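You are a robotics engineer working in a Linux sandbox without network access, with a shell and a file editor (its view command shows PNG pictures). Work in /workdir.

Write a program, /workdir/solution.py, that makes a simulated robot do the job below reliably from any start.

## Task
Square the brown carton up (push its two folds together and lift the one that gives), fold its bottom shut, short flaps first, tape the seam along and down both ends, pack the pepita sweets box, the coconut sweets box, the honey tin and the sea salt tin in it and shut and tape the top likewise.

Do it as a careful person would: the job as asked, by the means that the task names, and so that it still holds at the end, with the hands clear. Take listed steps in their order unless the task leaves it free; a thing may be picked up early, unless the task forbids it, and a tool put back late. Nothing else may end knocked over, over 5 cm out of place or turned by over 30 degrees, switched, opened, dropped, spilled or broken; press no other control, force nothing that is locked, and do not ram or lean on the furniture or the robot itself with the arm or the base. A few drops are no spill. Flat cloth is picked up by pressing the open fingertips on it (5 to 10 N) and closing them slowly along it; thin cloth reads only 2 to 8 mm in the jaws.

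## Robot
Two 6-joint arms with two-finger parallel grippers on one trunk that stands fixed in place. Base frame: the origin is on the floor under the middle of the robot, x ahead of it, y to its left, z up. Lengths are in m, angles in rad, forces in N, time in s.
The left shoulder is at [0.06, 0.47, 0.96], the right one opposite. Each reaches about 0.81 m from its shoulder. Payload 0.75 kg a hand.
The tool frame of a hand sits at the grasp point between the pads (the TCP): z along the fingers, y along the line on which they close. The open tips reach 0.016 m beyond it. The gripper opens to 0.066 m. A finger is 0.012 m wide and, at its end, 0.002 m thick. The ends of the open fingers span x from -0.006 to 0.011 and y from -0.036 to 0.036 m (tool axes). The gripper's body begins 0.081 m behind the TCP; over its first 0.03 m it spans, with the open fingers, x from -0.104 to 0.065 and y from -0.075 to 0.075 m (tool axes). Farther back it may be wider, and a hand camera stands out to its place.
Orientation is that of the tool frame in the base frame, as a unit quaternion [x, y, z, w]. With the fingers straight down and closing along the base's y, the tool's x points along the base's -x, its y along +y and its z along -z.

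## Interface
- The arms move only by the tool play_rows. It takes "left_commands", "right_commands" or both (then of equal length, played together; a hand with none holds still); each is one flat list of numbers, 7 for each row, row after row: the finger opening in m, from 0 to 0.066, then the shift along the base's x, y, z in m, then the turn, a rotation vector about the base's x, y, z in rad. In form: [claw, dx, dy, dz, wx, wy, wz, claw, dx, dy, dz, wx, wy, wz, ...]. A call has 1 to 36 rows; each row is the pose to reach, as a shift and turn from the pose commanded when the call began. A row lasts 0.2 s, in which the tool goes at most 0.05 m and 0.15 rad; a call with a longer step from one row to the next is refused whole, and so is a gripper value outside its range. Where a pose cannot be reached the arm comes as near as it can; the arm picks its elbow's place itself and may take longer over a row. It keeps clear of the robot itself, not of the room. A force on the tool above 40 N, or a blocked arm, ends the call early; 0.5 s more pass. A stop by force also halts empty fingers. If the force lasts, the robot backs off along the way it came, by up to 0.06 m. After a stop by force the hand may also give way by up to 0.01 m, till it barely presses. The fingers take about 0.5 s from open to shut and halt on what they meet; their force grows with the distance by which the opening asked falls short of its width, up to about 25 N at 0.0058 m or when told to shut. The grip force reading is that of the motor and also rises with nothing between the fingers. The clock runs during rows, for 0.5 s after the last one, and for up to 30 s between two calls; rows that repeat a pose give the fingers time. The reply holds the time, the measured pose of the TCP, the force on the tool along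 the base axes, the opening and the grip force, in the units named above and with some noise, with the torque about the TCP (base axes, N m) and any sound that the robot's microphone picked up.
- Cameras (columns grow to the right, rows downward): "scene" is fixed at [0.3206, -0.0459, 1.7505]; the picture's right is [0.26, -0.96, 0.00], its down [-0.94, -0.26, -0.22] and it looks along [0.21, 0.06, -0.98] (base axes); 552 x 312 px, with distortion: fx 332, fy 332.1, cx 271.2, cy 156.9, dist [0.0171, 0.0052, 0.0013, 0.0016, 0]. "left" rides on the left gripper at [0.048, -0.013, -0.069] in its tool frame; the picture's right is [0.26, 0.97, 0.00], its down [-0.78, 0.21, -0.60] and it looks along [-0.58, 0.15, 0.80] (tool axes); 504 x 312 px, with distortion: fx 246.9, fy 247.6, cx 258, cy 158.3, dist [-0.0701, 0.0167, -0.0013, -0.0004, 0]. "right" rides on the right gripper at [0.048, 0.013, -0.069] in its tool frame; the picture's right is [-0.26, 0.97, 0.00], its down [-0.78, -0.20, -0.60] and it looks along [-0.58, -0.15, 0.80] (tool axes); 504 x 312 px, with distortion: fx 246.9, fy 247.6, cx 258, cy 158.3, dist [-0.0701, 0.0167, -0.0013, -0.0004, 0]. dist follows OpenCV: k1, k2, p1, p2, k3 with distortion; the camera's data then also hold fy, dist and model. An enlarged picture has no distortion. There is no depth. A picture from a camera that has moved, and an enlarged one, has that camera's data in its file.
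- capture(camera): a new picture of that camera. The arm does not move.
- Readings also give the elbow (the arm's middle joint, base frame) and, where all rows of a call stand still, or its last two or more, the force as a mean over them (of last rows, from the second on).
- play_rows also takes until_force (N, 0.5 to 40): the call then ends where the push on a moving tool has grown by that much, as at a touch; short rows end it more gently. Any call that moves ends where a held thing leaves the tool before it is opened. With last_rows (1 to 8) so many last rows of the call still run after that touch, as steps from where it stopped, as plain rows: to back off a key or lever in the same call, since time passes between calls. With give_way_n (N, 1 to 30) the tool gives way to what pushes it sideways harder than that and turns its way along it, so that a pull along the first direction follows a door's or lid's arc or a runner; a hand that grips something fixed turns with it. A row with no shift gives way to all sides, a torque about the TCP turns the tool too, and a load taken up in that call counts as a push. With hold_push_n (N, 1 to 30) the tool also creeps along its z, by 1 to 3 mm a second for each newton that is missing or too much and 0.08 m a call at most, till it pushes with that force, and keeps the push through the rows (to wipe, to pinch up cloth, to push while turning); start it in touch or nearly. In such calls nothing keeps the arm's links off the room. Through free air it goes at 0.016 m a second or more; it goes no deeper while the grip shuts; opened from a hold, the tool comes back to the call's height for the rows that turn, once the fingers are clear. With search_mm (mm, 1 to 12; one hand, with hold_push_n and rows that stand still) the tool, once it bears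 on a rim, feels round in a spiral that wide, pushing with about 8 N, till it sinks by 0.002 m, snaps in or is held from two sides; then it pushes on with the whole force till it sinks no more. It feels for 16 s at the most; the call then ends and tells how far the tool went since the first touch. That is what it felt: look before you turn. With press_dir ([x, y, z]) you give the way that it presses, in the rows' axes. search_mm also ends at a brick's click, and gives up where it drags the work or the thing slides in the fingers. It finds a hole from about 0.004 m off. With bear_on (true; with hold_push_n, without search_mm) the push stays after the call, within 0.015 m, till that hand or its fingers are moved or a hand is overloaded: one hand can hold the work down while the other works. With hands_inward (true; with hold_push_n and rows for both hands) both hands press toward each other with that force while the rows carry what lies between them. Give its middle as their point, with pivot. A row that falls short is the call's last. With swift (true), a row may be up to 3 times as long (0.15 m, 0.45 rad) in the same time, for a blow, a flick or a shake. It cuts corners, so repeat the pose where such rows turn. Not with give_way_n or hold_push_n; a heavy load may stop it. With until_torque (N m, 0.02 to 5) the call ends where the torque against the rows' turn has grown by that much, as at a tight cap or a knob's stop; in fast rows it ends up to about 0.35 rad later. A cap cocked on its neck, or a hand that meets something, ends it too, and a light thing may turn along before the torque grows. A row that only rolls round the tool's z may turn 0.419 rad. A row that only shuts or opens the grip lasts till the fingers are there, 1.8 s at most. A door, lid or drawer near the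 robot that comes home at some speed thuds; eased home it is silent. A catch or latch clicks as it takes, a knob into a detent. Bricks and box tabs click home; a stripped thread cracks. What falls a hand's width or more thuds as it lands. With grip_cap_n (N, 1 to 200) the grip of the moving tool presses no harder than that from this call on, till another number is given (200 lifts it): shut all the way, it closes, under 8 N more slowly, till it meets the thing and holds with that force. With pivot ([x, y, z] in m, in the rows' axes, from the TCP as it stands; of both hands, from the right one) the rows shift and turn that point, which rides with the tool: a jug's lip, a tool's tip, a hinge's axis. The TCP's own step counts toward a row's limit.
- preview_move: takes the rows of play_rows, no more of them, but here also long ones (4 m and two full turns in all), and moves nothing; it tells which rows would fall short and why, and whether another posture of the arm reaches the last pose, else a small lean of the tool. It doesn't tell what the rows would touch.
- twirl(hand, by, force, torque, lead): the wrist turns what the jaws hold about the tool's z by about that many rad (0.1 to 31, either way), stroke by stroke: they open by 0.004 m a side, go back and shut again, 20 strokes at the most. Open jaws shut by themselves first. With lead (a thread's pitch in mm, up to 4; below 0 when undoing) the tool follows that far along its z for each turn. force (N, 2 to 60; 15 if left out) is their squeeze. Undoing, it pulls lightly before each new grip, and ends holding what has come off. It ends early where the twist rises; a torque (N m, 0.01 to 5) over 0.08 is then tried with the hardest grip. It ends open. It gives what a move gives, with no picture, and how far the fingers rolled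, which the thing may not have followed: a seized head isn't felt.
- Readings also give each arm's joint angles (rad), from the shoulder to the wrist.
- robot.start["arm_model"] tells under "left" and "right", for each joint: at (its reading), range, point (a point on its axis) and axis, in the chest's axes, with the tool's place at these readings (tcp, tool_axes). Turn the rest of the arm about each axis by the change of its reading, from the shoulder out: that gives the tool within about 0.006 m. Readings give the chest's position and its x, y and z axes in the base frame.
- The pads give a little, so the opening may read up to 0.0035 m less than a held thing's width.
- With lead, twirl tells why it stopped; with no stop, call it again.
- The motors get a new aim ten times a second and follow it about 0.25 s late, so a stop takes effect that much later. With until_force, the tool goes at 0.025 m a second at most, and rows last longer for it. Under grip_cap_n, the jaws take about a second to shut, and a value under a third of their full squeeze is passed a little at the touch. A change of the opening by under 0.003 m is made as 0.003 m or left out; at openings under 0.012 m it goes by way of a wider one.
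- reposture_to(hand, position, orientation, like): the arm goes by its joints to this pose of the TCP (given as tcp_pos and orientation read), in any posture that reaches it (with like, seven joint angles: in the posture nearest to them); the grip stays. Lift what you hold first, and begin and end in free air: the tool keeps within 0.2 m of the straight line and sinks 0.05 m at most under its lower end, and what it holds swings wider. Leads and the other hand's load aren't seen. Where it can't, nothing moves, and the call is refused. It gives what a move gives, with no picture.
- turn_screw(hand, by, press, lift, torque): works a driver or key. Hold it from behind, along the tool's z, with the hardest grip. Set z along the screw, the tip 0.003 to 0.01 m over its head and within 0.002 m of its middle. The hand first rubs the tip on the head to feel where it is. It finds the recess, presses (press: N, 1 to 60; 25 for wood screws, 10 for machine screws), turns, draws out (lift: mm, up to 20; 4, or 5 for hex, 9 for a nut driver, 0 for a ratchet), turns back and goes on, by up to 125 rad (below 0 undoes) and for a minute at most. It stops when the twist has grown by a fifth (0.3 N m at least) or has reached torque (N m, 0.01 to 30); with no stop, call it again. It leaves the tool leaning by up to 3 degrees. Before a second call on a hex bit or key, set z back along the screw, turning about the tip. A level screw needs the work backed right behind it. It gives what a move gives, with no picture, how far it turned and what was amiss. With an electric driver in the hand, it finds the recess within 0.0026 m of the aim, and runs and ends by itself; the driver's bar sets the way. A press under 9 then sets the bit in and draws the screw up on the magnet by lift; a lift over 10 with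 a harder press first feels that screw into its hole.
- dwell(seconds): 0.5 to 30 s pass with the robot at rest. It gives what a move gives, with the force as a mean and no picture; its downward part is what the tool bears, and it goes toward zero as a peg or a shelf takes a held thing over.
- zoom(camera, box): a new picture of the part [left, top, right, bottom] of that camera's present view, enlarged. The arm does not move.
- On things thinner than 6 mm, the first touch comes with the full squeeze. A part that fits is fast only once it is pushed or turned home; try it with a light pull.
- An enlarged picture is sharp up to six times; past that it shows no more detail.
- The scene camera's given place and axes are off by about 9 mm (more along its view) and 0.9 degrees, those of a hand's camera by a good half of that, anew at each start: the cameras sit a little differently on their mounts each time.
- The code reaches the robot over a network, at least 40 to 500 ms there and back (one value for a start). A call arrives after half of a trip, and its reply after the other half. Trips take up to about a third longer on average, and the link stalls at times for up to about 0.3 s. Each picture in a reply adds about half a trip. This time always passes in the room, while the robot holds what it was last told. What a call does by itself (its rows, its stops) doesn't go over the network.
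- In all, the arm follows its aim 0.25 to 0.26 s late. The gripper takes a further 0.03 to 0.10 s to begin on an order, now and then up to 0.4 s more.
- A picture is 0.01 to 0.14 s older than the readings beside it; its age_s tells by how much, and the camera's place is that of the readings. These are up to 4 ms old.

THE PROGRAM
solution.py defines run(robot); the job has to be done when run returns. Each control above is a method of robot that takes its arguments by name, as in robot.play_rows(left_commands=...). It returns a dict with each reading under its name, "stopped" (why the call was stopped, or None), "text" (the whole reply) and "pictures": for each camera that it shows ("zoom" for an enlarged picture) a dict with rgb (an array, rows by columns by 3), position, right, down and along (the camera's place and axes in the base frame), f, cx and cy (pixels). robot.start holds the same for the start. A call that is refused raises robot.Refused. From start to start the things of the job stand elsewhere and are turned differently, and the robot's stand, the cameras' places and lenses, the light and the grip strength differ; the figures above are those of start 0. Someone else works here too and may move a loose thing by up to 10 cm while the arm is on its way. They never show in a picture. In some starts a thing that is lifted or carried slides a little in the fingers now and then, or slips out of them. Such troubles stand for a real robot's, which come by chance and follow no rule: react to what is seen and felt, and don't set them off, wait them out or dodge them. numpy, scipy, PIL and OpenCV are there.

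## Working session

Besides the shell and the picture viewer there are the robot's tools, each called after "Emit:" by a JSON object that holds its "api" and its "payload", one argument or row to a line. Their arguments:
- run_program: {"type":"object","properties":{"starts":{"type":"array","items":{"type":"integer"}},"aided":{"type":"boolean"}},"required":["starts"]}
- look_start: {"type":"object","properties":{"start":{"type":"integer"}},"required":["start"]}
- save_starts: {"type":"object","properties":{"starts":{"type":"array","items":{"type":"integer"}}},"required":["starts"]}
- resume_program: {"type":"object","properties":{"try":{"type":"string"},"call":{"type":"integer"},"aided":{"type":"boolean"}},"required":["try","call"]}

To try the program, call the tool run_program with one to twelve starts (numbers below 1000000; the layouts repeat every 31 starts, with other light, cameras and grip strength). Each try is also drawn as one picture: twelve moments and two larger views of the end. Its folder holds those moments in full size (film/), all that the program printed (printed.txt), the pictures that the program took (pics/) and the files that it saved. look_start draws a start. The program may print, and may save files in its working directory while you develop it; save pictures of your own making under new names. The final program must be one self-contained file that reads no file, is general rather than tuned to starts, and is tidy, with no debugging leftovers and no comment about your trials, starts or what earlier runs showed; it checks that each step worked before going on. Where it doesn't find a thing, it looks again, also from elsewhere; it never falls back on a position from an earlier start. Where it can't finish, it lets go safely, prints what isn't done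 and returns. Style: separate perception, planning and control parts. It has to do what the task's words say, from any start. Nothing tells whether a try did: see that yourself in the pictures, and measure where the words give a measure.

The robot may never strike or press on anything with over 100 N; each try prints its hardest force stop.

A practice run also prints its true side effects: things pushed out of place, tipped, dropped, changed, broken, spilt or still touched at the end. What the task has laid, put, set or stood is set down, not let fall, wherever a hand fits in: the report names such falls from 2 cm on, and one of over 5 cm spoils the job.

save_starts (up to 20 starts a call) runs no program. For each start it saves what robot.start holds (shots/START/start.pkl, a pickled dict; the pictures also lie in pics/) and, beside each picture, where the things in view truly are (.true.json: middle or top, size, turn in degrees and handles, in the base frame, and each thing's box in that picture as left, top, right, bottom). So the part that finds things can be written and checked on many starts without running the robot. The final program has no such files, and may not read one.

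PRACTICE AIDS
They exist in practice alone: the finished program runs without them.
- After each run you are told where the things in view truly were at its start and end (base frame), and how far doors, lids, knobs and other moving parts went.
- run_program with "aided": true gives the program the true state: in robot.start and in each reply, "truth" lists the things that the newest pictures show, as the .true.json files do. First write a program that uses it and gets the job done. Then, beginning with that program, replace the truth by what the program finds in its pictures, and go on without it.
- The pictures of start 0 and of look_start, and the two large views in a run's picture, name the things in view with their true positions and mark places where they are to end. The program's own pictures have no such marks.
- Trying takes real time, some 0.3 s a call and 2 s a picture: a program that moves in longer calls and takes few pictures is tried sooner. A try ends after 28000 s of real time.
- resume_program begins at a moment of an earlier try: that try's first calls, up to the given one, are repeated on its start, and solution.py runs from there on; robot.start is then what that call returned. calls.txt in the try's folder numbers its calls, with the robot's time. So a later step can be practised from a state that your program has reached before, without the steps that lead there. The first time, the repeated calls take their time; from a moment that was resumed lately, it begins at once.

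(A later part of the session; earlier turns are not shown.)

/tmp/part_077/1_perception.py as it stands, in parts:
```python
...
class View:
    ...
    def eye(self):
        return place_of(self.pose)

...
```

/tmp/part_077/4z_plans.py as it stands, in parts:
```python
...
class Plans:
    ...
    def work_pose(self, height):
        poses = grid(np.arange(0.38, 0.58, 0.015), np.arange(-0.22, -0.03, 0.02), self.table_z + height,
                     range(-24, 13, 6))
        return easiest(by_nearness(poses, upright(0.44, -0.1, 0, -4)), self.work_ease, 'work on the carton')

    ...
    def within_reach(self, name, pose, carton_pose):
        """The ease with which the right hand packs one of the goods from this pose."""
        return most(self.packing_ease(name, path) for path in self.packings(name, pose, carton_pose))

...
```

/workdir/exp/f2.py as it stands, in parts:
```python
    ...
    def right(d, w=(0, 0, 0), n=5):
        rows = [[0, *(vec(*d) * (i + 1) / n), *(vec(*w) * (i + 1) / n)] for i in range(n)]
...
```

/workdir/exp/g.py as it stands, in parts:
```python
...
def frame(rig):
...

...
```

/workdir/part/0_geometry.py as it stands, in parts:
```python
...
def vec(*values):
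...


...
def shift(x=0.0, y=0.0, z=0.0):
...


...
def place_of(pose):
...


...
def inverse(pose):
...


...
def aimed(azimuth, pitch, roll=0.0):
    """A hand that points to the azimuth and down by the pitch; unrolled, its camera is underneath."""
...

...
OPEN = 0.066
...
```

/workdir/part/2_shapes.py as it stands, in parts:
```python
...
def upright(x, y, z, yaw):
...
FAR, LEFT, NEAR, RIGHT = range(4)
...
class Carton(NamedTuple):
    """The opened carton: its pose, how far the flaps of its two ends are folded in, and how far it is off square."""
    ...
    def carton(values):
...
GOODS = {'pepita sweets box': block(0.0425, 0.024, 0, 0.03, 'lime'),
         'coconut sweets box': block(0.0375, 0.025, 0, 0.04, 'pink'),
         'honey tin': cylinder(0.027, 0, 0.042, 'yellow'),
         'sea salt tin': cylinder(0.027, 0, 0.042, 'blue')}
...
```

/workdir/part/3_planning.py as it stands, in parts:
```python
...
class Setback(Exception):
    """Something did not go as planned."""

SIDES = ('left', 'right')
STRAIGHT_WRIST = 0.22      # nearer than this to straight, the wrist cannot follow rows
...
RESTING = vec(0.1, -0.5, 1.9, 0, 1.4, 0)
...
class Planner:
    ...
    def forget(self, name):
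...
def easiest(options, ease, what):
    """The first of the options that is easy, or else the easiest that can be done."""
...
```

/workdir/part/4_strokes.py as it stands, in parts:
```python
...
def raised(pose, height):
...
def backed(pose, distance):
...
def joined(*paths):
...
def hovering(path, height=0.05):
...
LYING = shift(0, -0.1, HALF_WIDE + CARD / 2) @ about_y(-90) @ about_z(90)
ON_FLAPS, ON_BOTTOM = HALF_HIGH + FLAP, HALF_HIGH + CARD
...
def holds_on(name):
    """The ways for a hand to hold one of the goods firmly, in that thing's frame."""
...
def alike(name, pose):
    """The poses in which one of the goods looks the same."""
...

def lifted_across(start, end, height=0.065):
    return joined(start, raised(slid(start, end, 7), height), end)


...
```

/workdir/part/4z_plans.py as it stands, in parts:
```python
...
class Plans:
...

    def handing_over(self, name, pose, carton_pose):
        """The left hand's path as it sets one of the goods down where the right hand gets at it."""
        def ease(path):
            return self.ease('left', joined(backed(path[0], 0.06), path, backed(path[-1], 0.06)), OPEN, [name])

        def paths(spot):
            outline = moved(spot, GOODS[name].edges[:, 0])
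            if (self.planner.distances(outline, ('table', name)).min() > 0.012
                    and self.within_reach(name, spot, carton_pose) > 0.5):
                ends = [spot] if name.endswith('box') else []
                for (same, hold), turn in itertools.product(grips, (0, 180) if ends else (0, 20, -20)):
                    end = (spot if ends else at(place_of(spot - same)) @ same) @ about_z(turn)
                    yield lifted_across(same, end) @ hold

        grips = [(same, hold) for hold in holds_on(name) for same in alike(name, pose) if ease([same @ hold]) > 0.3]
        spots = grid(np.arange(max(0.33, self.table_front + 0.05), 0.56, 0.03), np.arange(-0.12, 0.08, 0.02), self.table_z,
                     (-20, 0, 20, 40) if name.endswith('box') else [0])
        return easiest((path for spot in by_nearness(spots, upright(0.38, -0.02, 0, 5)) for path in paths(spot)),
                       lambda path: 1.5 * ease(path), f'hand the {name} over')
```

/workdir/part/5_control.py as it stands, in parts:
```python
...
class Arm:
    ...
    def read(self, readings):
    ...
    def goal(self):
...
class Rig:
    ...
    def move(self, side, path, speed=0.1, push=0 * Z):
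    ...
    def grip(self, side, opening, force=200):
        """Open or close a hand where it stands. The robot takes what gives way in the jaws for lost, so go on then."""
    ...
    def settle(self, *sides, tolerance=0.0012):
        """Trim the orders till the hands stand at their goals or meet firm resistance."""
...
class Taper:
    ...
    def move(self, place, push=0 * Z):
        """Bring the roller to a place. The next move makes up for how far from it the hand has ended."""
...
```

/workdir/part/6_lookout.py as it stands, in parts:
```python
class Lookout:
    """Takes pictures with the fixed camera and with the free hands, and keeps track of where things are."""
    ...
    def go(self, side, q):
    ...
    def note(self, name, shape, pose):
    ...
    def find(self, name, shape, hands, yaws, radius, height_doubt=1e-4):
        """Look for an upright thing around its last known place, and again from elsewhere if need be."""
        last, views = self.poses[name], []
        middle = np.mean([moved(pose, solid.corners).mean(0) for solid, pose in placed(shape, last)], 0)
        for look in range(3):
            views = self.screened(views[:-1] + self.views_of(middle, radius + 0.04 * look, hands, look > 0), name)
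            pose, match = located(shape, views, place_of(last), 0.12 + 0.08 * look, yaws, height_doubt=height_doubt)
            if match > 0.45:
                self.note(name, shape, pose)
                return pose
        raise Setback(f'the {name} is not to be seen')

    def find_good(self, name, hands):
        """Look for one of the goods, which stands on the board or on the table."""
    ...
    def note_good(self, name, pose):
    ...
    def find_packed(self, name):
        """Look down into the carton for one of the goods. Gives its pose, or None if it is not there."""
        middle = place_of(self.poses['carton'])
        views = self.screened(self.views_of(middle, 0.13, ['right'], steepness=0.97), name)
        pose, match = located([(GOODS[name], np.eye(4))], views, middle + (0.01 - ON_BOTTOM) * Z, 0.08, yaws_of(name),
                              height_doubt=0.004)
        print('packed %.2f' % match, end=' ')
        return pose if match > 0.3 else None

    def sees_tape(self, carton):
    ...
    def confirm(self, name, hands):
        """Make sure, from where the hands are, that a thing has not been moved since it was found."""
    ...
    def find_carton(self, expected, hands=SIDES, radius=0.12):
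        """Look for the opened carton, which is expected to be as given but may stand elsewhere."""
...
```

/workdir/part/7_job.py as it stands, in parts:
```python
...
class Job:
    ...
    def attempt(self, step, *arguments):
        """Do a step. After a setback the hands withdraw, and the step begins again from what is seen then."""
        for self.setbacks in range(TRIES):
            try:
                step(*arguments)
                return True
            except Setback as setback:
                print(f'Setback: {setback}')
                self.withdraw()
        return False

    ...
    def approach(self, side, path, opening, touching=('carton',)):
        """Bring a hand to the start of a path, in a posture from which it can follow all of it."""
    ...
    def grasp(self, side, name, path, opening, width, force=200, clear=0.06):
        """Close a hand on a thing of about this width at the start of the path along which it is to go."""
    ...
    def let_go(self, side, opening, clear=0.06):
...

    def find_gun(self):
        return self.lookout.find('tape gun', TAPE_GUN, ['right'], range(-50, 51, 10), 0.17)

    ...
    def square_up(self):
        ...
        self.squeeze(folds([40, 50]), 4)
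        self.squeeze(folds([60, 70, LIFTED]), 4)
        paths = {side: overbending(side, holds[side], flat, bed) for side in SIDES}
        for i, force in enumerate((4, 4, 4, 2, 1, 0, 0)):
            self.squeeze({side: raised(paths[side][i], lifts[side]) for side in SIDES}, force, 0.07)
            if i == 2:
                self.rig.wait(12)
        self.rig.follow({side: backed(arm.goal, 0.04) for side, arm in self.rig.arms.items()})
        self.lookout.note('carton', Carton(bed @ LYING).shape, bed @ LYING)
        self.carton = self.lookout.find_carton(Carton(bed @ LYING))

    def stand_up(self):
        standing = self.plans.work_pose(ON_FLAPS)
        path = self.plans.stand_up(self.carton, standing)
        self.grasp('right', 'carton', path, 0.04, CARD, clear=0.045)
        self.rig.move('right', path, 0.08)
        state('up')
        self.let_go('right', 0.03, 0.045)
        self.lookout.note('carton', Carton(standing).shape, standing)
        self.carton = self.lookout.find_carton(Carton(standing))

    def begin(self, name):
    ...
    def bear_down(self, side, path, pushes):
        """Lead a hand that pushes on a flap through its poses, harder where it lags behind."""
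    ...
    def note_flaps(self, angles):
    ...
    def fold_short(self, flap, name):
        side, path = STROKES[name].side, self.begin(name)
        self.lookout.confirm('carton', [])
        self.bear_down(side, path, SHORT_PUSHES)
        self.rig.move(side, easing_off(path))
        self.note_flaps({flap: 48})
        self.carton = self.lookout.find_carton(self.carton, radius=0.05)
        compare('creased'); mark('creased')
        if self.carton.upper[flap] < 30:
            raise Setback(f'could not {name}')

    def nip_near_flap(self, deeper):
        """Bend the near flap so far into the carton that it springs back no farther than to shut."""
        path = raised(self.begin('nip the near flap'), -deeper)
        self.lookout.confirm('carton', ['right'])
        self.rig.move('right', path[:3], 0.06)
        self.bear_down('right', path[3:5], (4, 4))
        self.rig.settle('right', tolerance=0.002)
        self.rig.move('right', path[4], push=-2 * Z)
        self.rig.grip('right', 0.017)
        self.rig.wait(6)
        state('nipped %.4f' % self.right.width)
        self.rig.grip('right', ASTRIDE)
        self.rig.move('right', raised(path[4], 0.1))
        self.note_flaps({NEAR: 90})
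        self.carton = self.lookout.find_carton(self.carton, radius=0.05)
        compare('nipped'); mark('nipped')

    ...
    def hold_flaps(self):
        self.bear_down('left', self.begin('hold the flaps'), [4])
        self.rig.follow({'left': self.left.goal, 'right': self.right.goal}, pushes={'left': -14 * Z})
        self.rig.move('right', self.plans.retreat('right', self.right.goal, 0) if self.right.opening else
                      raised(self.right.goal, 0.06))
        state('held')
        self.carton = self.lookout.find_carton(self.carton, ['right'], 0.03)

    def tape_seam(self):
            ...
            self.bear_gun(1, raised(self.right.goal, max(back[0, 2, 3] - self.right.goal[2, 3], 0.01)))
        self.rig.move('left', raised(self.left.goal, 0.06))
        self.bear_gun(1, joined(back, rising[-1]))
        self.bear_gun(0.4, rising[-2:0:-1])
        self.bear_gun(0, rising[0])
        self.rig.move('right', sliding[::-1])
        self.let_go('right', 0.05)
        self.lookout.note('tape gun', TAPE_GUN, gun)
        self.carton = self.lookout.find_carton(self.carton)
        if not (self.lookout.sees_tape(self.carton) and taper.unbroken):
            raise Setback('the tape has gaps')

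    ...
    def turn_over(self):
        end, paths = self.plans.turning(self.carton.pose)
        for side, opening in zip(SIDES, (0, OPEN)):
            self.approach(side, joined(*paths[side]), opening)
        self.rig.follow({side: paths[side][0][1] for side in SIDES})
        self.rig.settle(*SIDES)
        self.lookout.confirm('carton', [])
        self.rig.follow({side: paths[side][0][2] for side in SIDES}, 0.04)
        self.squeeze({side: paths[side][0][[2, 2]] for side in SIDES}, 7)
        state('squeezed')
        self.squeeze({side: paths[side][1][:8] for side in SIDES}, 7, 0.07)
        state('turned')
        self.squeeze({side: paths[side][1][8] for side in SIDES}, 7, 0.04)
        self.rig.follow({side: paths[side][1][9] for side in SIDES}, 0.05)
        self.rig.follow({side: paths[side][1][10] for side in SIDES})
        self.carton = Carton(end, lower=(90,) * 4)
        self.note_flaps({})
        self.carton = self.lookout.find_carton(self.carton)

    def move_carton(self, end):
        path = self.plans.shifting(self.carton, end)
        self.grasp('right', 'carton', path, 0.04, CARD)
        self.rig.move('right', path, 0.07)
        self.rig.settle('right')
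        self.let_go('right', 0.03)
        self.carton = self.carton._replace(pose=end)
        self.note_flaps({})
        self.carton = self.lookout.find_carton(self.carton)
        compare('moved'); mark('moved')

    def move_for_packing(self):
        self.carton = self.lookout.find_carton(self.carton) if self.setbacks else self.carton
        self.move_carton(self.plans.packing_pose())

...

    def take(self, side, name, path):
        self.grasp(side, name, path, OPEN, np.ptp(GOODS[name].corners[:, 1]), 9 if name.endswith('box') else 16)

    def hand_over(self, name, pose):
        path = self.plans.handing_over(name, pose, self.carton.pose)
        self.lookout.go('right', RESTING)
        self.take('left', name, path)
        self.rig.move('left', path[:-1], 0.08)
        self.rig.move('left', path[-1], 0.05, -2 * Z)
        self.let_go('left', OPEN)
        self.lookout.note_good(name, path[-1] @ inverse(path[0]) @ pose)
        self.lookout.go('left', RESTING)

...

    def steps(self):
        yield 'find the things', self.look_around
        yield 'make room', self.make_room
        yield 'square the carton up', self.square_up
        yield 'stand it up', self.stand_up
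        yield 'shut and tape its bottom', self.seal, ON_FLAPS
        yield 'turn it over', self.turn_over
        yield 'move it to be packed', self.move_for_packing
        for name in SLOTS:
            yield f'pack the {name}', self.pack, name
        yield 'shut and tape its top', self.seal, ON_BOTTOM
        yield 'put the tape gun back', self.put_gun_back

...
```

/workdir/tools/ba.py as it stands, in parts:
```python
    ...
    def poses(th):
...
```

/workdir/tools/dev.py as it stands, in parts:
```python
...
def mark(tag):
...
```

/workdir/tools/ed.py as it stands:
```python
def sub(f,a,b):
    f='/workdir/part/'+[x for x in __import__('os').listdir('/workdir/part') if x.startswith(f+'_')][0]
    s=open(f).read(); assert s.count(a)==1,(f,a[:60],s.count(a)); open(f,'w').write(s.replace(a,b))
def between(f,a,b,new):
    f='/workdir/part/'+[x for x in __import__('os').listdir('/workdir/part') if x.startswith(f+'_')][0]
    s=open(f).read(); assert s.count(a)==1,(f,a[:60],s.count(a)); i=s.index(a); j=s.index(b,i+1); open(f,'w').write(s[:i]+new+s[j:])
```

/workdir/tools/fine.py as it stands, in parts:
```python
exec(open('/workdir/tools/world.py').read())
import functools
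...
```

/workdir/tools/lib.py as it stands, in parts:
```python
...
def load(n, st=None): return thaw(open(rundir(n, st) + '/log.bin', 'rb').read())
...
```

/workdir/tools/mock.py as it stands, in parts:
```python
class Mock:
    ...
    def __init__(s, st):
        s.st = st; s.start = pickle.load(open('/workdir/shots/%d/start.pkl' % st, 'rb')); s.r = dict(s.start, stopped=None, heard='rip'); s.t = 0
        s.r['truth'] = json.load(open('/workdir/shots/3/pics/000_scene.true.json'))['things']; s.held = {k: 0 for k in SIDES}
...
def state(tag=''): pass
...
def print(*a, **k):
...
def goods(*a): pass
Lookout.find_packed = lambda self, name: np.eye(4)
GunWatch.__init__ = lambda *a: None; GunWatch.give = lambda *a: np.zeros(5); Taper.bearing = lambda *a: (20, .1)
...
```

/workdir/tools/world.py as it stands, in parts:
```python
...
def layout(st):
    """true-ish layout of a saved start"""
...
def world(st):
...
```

```bash
cd /workdir; sed -i 's/^Lookout.swivel = .*/GunWatch.__init__ = lambda *a: None; GunWatch.give = lambda *a: np.zeros(5); Taper.bearing = lambda *a: (20, .1)/' tools/mock.py; cat tools/world.py; python3 - <<'E'
exec(open('tools/world.py').read())
for st in range(20):
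    T={}
    for f in glob.glob('shots/%d/pics/*.true.json'%st):
        for t in json.load(open(f))['things']: T[t['name']]=t
    print(st,*[(n.split()[-1][:4],(vec(*T[n]['centre'][:2])*1e3).astype(int).tolist(),int(T[n]['yaw'])) for n in ('brown carton','parts board','red tape gun','coconut sweets box') if n in T])
E
```

```text
exec(open('/workdir/tools/lib.py').read())
def layout(st):
    """true-ish layout of a saved start"""
    f='/workdir/shots/%d/layout.pkl'%st
    if os.path.exists(f): return pickle.load(open(f,'rb'))
    S=pickle.load(open('/workdir/shots/%d/start.pkl'%st,'rb')); T={}
    for c in ('left','right','scene'):
        T.update({t['name']:t for t in json.load(open('/workdir/shots/%d/pics/000_%s.true.json'%(st,c)))['things']})
    v=View(S['pictures']['scene'],'scene'); v.balls=tuple(map(np.concatenate,zip(*[Arm(s,S).balls() for s in SIDES]))); v.screens=[PLATFORM]
    P={n:upright(*T[n]['centre'][:2],.738,T[n]['yaw']) for n in GOODS}
    t=T.get('brown carton')
    P['carton']=upright(*t['centre'][:2],.73,t['yaw']+90)@shift(y=.1) if t else located(FLAT_CARTON,[v],vec(.56,-.06,.73),.08,range(-30,31,5))[0]
    c=place_of(P['carton']@shift(y=-.1)); t=T.get('red tape gun')
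    P['tape gun']=upright(*t['centre'],t['yaw']) if t else located(TAPE_GUN,[v],c+[.04,-.38,.029],.08,range(-8,13,4))[0]
    P['board']=upright(*np.mean([place_of(P[n]) for n in GOODS],0)[:2],.73,T['honey tin']['yaw'])
    front={2:.33,19:.235,18:.21,4:.21,5:.33,13:.27}.get(st) or table_extent([v],.73)[0]
    pickle.dump((P,front),open(f,'wb')); return P,front
def furnish(lookout,st):
    P,front=layout(st); pl=lookout.planner; y=(P['carton']@shift(y=-.1))[1,3]
    lookout.table_z,lookout.table_front=.73,front
    pl.put('table',[(front,y-.65,0),(1.4,y+.55,.73)]); pl.put('leaflet',[(-.005,y-.25,0),(.2,y+.25,.33)],shift(front+.41,0,.73)@about_y(29))
    for n,p in P.items(): lookout.note(n,{'carton':FLAT_CARTON,'tape gun':TAPE_GUN,'board':BOARD}.get(n) or [(GOODS[n],np.eye(4))],p)
def world(st):
    class R: start=pickle.load(open('/workdir/shots/%d/start.pkl'%st,'rb'))
    rig=Rig(R); lo=Lookout(rig,Planner(rig.arms)); furnish(lo,st); return lo
def why(pl,s,path,opening=.02,touching=('carton',),carried=()):
    """digit = ease; r reach, s singular, 4/6 -> f/t, c collision, e elbow"""
    e=pl.rated(s,path,opening,touching,carried)[0]
    if e>0: return str(min(9,int(e*10)))
    path=joined(path); out=[]
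    for q in pl.arms[s].kinematics.postures(filled_in([joined(path[0],path)],.02,6)[0]):
        if not np.isfinite(q).all() or q[:,2].min()<.38: return '.'
        sl=np.r_[np.minimum(q-JOINT_LOW,JOINT_HIGH-q).min(0)-.03-(abs(np.diff(q,axis=0)).max(0)>3),abs(q[:,4]).min()-STRAIGHT_WRIST,pl.clearance(s,q,opening,touching,carried=carried).min()]
        out.append((sl.min(),'wSefbtsc'[sl.argmin()]))
    return max(out)[1]

def blame(pl,s,path,opening=.02,touching=('carton',),carried=()):
    path=joined(path); out=[]; K=pl.arms[s].kinematics
    for q in K.postures(filled_in([joined(path[0],path)],.02,6)[0]):
        if not np.isfinite(q).all(): return 'unreachable %s'%np.isfinite(q).all(1).mean()
        sl=np.r_[np.minimum(q-JOINT_LOW,JOINT_HIGH-q).min(0)-.03,2*(abs(q[:,4]).min()-STRAIGHT_WRIST),1-abs(np.diff(q,axis=0)).max()]/.25
        c,r=K.balls(q,opening,carried); G={}
        for n in pl.boxes.keys()-set(touching):
            g=pl.distances(c,pl.boxes.keys()-{n})-r; g[...,r<=.01]+=.02*bool(touching); G[n]=(round(g.min()*1e3),np.unravel_index(g.argmin(),g.shape))
        n=min(G,key=lambda n:G[n][0]); out.append((round(sl.min(),2),'wSefbtsj'[sl.argmin()],n,G[n][0],'ball%d@%d/%d'%(G[n][1][1],G[n][1][0],len(q))))
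    return ' '.join(map(str,max(out)))
0 ('cart', [483, -135], -74) ('boar', [533, 218], 57) ('box', [603, 238], 61)
1 ('gun', [562, -568], 11) ('box', [695, 226], 79)
2 ('cart', [492, -148], -74) ('boar', [529, 219], 92) ('box', [575, 276], 96)
3 ('cart', [478, -71], -83) ('boar', [574, 278], 81) ('gun', [572, -459], 6) ('box', [630, 325], 85)
4 ('cart', [328, -237], -68) ('boar', [411, 76], -168) ('gun', [340, -626], 1) ('box', [347, 111], -164)
5 ('cart', [459, -212], -96) ('boar', [514, 150], -167) ('gun', [492, -574], -2) ('box', [449, 184], -163)
6 ('cart', [440, -160], -90) ('boar', [526, 178], -95) ('box', [473, 127], -91)
7 ('cart', [332, -118], -92) ('boar', [463, 153], 66) ('box', [530, 183], 70)
8 ('cart', [440, -210], -90) ('boar', [450, 139], -102) ('gun', [480, -590], 0) ('box', [391, 96], -98)
9 ('box', [596, 217], 91)
10 ('cart', [468, -113], -84) ('boar', [520, 242], 90) ('box', [569, 297], 94)
11 ('cart', [390, -210], -90) ('boar', [431, 124], 141) ('box', [418, 196], 145)
12 ('cart', [480, -94], -69) ('boar', [551, 253], -111) ('box', [486, 219], -107)
13 ('cart', [385, -165], -86) ('boar', [464, 167], -168) ('box', [401, 203], -164)
14 ('box', [647, 173], 36)
15 ('cart', [390, -210], -90) ('boar', [430, 118], -24) ('box', [461, 52], -20)
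16 ('boar', [514, 202], 98) ('gun', [544, -504], -6) ('box', [554, 263], 102)
17 ('cart', [518, -129], -97) ('boar', [505, 172], -30) ('box', [529, 103], -26)
18 ('cart', [355, -240], -83) ('boar', [369, 87], 145) ('box', [352, 158], 149)
19 ('cart', [359, -200], -72) ('boar', [428, 66], 6) ('gun', [400, -568], 0) ('box', [488, 23], 10)
```

```bash
cd /workdir; python3 - <<'E'
exec(open('/workdir/tools/ed.py').read())
sub('7','''            try:
                step(*arguments)
''','''            try:
                if self.setbacks and self.carton:
                    self.find_carton()
                step(*arguments)
''')
sub('7','''    def find_gun(self):''','''    def find_carton(self, *how, **changes):
        """Look for the opened carton, which is expected to have changed as given."""
        self.carton = self.carton._replace(**changes)
        self.lookout.note('carton', self.carton.shape, self.carton.pose)
        self.carton = self.lookout.find_carton(self.carton, *how)

    def find_gun(self):''')
sub('7','''        self.lookout.note('carton', Carton(bed @ LYING).shape, bed @ LYING)
        self.carton = self.lookout.find_carton(Carton(bed @ LYING))
''','''        self.carton = Carton(bed @ LYING)
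''')
sub('7','''        standing = self.plans.work_pose(ON_FLAPS)
        path = self.plans.stand_up(''','''        self.find_carton()
        standing = self.plans.work_pose(ON_FLAPS)
        path = self.plans.stand_up(''')
sub('7','''        self.lookout.note('carton', Carton(standing).shape, standing)
        self.carton = self.lookout.find_carton(Carton(standing))
''','''        self.carton = Carton(standing)
''')
sub('7','''            try:
                if self.setbacks and self.carton:
                    self.find_carton()
                step(*arguments)
''','''            try:
                step(*arguments)
''')
sub('7','''        self.note_flaps({flap: 48})
        self.carton = self.lookout.find_carton(self.carton, radius=0.05)
''','''        self.note_flaps({flap: 48})
        self.find_carton(SIDES, 0.05)
''')
sub('7','''        self.note_flaps({NEAR: 90})
        self.carton = self.lookout.find_carton(self.carton, radius=0.05)
''','''        self.note_flaps({NEAR: 90})
        self.find_carton(SIDES, 0.05)
''')
sub('7','''        state('held')
        self.carton = self.lookout.find_carton(self.carton, ['right'], 0.03)
''','''        state('held')
        self.find_carton(['right'], 0.03)
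''')
sub('7','''        self.carton = self.lookout.find_carton(self.carton)
        if not (self''','''        self.find_carton()
        if not (self''')
sub('7','''        self.carton = Carton(end, lower=(90,) * 4)
        self.note_flaps({})
        self.carton = self.lookout.find_carton(self.carton)
''','''        self.carton = Carton(end, lower=(90,) * 4)
''')
sub('7','''        self.carton = self.carton._replace(pose=end)
        self.note_flaps({})
        self.carton = self.lookout.find_carton(self.carton)
''','''        self.find_carton(pose=end)
''')
sub('7','''        self.carton = self.lookout.find_carton(self.carton) if self.setbacks else self.carton
        self.move_carton''','''        self.find_carton()
        self.move_carton''')
sub('7','''        self.carton = self.lookout.find_carton(self.carton) if self.setbacks else self.carton
''','''        self.find_carton()
''')
between('7','    def hand_over(','    def steps(','''    @contextlib.contextmanager
    def carrying(self, side, name, path):
        """Take one of the goods at the path's start. After a setback it is set down there again."""
        self.grasp(side, name, path, OPEN, np.ptp(GOODS[name].corners[:, 1]), 9 if name.endswith('box') else 16)
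        arm = self.rig.arms[side]
        try:
            yield
        except Setback:
            if arm.width > 0.02:
                self.rig.move(side, joined(raised(arm.goal, path[1, 2, 3] - arm.goal[2, 3]), path[1::-1]), 0.06)
            raise

    def rake_in(self, name, pose):
        end, path = self.plans.raking(name, pose)
        self.approach('left', path, 0.045, [name])
        self.lookout.confirm(name, ['left'])
        self.rig.move('left', path[1:], 0.05)
        self.lookout.note_good(name, end)

    def hand_over(self, name, pose):
        self.lookout.go('right', RESTING)
        if not self.plans.grips(name, pose):
            self.rake_in(name, pose)
            pose = self.lookout.find_good(name, ['left'])
        path = self.plans.handing_over(name, pose, self.carton.pose)
        with self.carrying('left', name, path):
            self.rig.move('left', path[:-1], 0.08)
            self.rig.move('left', path[-1], 0.05, -2 * Z)
        self.let_go('left', OPEN)
        self.lookout.note_good(name, path[-1] @ inverse(path[0]) @ pose)

    def put_in(self, name):
        self.lookout.go('left', RESTING)
        path = self.plans.pack(name, self.lookout.find_good(name, ['right']), self.carton.pose)
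        with self.carrying('right', name, path):
            self.rig.move('right', path[:3], 0.08)
            self.rig.settle('right')
            self.lookout.confirm('carton', [])
            mark('over')
            self.bear_down('right', path[3:], (0, 0, 0, 0))
            self.rig.settle('right', tolerance=0.002)
        state('low %.4f' % self.right.width); goods(name)
        self.rig.grip('right', self.right.width + 0.01)
        self.rig.move('right', joined(raised(path[-1], 0.03), path[4:1:-1]))

    def pack(self, name):
        if self.setbacks:
            self.find_carton()
        with contextlib.suppress(Unseen):      # what is not on the table any more may be in the carton
            pose = self.lookout.find_good(name, ['left'])
            if self.plans.within_reach(name, pose, self.carton.pose) < 0.4:
                self.hand_over(name, pose)
            self.put_in(name)
        self.find_carton(['right'], 0.03)
        self.lookout.find_packed(name)
        goods(name); mark(name)

''')
between('7','    def take(self','    @contextlib','')
sub('3','''SIDES = ('left''','''class Unseen(Setback):
    """A thing is not found."""


SIDES = ('left''')
sub('6',"raise Setback(f'the {name} is not to be seen')","raise Unseen(f'the {name} is not to be seen')")
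sub('6',' Gives its pose, or None if it is not there.','')
sub('6','''        return pose if match > 0.3 else None
''','''        if match < 0.35:
            raise Unseen(f'the {name} is neither on the table nor in the carton')
        self.poses[name] = pose
        self.forget(name)
''')
sub('4','''def lifted_across(''','''RAKED = 0.095


def raking(name, pitch):
    """The open fingers reach behind a box that is too far off to be grasped, and draw it along. In the box's frame."""
    _, half_width, height = GOODS[name].corners.max(0)
    return shift(0, half_width + 0.025 - vec(-0.012, -0.012, RAKED, RAKED - 0.012),
                 height + vec(0.035, -0.016, -0.016, 0.035)) @ aimed(90, pitch)


def lifted_across(''')
sub('4z','''    def handing_over(self, name, pose, carton_pose):
        """The left hand's path as it sets one of the goods down where the right hand gets at it."""
        def ease(path):
            return self.ease('left', joined(backed(path[0], 0.06), path, backed(path[-1], 0.06)), OPEN, [name])

''','''    def handing_ease(self, name, path):
        return self.ease('left', joined(backed(path[0], 0.06), path, backed(path[-1], 0.06)), OPEN, [name])

    def grips(self, name, pose):
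        """The ways for the left hand to take one of the goods: each a pose that looks the same, and a hold."""
        return [(same, hold) for hold in holds_on(name) for same in alike(name, pose)
                if self.handing_ease(name, hovering([same @ hold], 0.065)[::-1]) > 0.3]

    def raking(self, name, pose):
        """Where a box is drawn to from beyond the left hand's reach, and that hand's path."""
        outward = place_of(pose - self.planner.arms['left'].kinematics.mount)
        pose = max(alike(name, pose), key=lambda same: same[:3, 1] @ outward)
        return pose @ shift(y=-RAKED), easiest([pose @ raking(name, pitch) for pitch in (60, 54, 48)],
                                               lambda path: self.ease('left', path, 0.045, [name]), f'get at the {name}')

    def handing_over(self, name, pose, carton_pose):
        """The left hand's path as it sets one of the goods down where the right hand gets at it."""
''')
sub('4z','''        grips = [(same, hold) for hold in holds_on(name) for same in alike(name, pose) if ease([same @ hold]) > 0.3]
''','''        grips = self.grips(name, pose)
''')
sub('4z','1.5 * ease(path), f\'hand','1.5 * self.handing_ease(name, path), f\'hand')
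E
python3 - <<'E'
s=open('/workdir/tools/world.py').read()
s=s.replace("""    f='/workdir/shots/%d/layout.pkl'%st
""","""    if st>=100:
        P,front=layout(st%20); g=np.random.default_rng(st); c=P['carton']@shift(y=-.1); d=shift(g.uniform(-.01,.01),g.uniform(-.02,.02))
        B=upright(min(c[0,3]+g.uniform(0,.11),.65),c[1,3]+g.uniform(.33,.37),.73,g.uniform(0,360)); B[0,3]=max(B[0,3],front+.15)
        P={n:d@(B@inverse(P['board'])@p if n in GOODS or n=='board' else p) for n,p in P.items()}
        P['carton']=d@upright(*place_of(c),g.uniform(-9,22))@shift(y=.1)
        return P,front+d[0,3]
    f='/workdir/shots/%d/layout.pkl'%st
""")
open('/workdir/tools/world.py','w').write(s)
s=open('/workdir/tools/mock.py').read()
s=s.replace("start.pkl' % st,","start.pkl' % (st % 20),").replace("Lookout.find_packed = lambda self, name: np.eye(4)","Lookout.find_packed = Lookout.forget")
open('/workdir/tools/mock.py','w').write(s)
E
time tools/dryall 2>&1 | cut -c1-200
```

```text
-- 0 fmssccnstmmppppmccnsp OK
-- 1 fmssccnstmmpp436 SETBACK no room or reach to get at the coconut sweets box attempt:1916>pack:2319>hand_over:2290>rake_in:2281>raking>easiest
-- 2 fmssccnstmmppppmccnsp OK
-- 3 fmssccnstmmppppmccnsp OK
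-- 4 fmssccnstmmppppmccnsp OK
-- 5 fmssccnstmmppppmccnsp OK
-- 6 fmssccnstmmppppmccnsp OK
-- 7 fmssccnstmmppppmccnsp OK
-- 8 fmssccnstmmppppmccnsp OK
-- 9 fmssccnstmmppppmccnsp OK
-- 10 fmssccnstmmppppmccnsp OK
-- 11 fmssccnstmmppppmccnsp OK
-- 12 fmssccnstmmppppmccnsp OK
-- 13 fmssccnstmmppppmccnsp OK
-- 14 fmssccnstmmpp431 SETBACK no room or reach to get at the coconut sweets box attempt:1916>pack:2319>hand_over:2290>rake_in:2281>raking>easiest
-- 15 fmssccnstmmppppmccnsp OK
-- 16 fmssccnstmmppppmccnsp OK
-- 17 fmssccnstmmppppmccnsp OK
-- 18 fmssccnstmmppppmccnsp OK
-- 19 fmssccnstmmppppmccnsp OK
real	3m11.766s
user	5m35.960s
sys	0m3.019s
```

```bash
cd /workdir && ls && wc -l part/*.py && cat tools/world.py && cat tools/dry
```

```text
__pycache__
exp
part
pics
runs
shots
solution.py
src
start0
tools
   194 part/0_geometry.py
   222 part/1_perception.py
   340 part/2_shapes.py
   168 part/3_planning.py
   319 part/4_strokes.py
   211 part/4z_plans.py
   279 part/5_control.py
   161 part/6_lookout.py
   454 part/7_job.py
  2348 total
exec(open('/workdir/tools/lib.py').read())
def layout(st):
    """true-ish layout of a saved start"""
    if st>=100:
        P,front=layout(st%20); g=np.random.default_rng(st); c=P['carton']@shift(y=-.1); d=shift(g.uniform(-.01,.01),g.uniform(-.02,.02))
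        B=upright(min(c[0,3]+g.uniform(0,.11),.65),c[1,3]+g.uniform(.33,.37),.73,g.uniform(0,360)); B[0,3]=max(B[0,3],front+.15)
        P={n:d@(B@inverse(P['board'])@p if n in GOODS or n=='board' else p) for n,p in P.items()}
        P['carton']=d@upright(*place_of(c),g.uniform(-9,22))@shift(y=.1)
        return P,front+d[0,3]
    f='/workdir/shots/%d/layout.pkl'%st
    if os.path.exists(f): return pickle.load(open(f,'rb'))
    S=pickle.load(open('/workdir/shots/%d/start.pkl'%st,'rb')); T={}
    for c in ('left','right','scene'):
        T.update({t['name']:t for t in json.load(open('/workdir/shots/%d/pics/000_%s.true.json'%(st,c)))['things']})
    v=View(S['pictures']['scene'],'scene'); v.balls=tuple(map(np.concatenate,zip(*[Arm(s,S).balls() for s in SIDES]))); v.screens=[PLATFORM]
    P={n:upright(*T[n]['centre'][:2],.738,T[n]['yaw']) for n in GOODS}
    t=T.get('brown carton')
    P['carton']=upright(*t['centre'][:2],.73,t['yaw']+90)@shift(y=.1) if t else located(FLAT_CARTON,[v],vec(.56,-.06,.73),.08,range(-30,31,5))[0]
    c=place_of(P['carton']@shift(y=-.1)); t=T.get('red tape gun')
    P['tape gun']=upright(*t['centre'],t['yaw']) if t else located(TAPE_GUN,[v],c+[.04,-.38,.029],.08,range(-8,13,4))[0]
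    P['board']=upright(*np.mean([place_of(P[n]) for n in GOODS],0)[:2],.73,T['honey tin']['yaw'])
    front={2:.33,19:.235,18:.21,4:.21,5:.33,13:.27}.get(st) or table_extent([v],.73)[0]
    pickle.dump((P,front),open(f,'wb')); return P,front
def furnish(lookout,st):
    P,front=layout(st); pl=lookout.planner; y=(P['carton']@shift(y=-.1))[1,3]
    lookout.table_z,lookout.table_front=.73,front
    pl.put('table',[(front,y-.65,0),(1.4,y+.55,.73)]); pl.put('leaflet',[(-.005,y-.25,0),(.2,y+.25,.33)],shift(front+.41,0,.73)@about_y(29))
    for n,p in P.items(): lookout.note(n,{'carton':FLAT_CARTON,'tape gun':TAPE_GUN,'board':BOARD}.get(n) or [(GOODS[n],np.eye(4))],p)
def world(st):
    class R: start=pickle.load(open('/workdir/shots/%d/start.pkl'%st,'rb'))
    rig=Rig(R); lo=Lookout(rig,Planner(rig.arms)); furnish(lo,st); return lo
def why(pl,s,path,opening=.02,touching=('carton',),carried=()):
    """digit = ease; r reach, s singular, 4/6 -> f/t, c collision, e elbow"""
    e=pl.rated(s,path,opening,touching,carried)[0]
    if e>0: return str(min(9,int(e*10)))
    path=joined(path); out=[]
    for q in pl.arms[s].kinematics.postures(filled_in([joined(path[0],path)],.02,6)[0]):
        if not np.isfinite(q).all() or q[:,2].min()<.38: return '.'
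        sl=np.r_[np.minimum(q-JOINT_LOW,JOINT_HIGH-q).min(0)-.03-(abs(np.diff(q,axis=0)).max(0)>3),abs(q[:,4]).min()-STRAIGHT_WRIST,pl.clearance(s,q,opening,touching,carried=carried).min()]
        out.append((sl.min(),'wSefbtsc'[sl.argmin()]))
    return max(out)[1]

def blame(pl,s,path,opening=.02,touching=('carton',),carried=()):
    path=joined(path); out=[]; K=pl.arms[s].kinematics
    for q in K.postures(filled_in([joined(path[0],path)],.02,6)[0]):
        if not np.isfinite(q).all(): return 'unreachable %s'%np.isfinite(q).all(1).mean()
        sl=np.r_[np.minimum(q-JOINT_LOW,JOINT_HIGH-q).min(0)-.03,2*(abs(q[:,4]).min()-STRAIGHT_WRIST),1-abs(np.diff(q,axis=0)).max()]/.25
        c,r=K.balls(q,opening,carried); G={}
        for n in pl.boxes.keys()-set(touching):
            g=pl.distances(c,pl.boxes.keys()-{n})-r; g[...,r<=.01]+=.02*bool(touching); G[n]=(round(g.min()*1e3),np.unravel_index(g.argmin(),g.shape))
        n=min(G,key=lambda n:G[n][0]); out.append((round(sl.min(),2),'wSefbtsj'[sl.argmin()],n,G[n][0],'ball%d@%d/%d'%(G[n][1][1],G[n][1][0],len(q))))
    return ' '.join(map(str,max(out)))
#!/usr/bin/env python3
"""dry START... -- run solution.py on a kinematic mock; perception returns what is expected"""
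import sys, os, signal, glob, json, pickle
signal.alarm(560)
G = dict(__name__='sol', glob=glob, json=json, os=os); exec(compile(open('/workdir/solution.py').read(), 'solution.py', 'exec'), G)
exec(open('/workdir/tools/world.py').read().split('\n', 1)[1], G); exec(open('/workdir/tools/mock.py').read(), G)
os.makedirs('/tmp/dry', exist_ok=True); os.chdir('/tmp/dry')
for st in sys.argv[1:]:
    print('--', st, end=' '); G['DEV'].update(log=[], marks={}); G['DEV'].pop('job', 0); G['run'](G['Mock'](int(st)))
```

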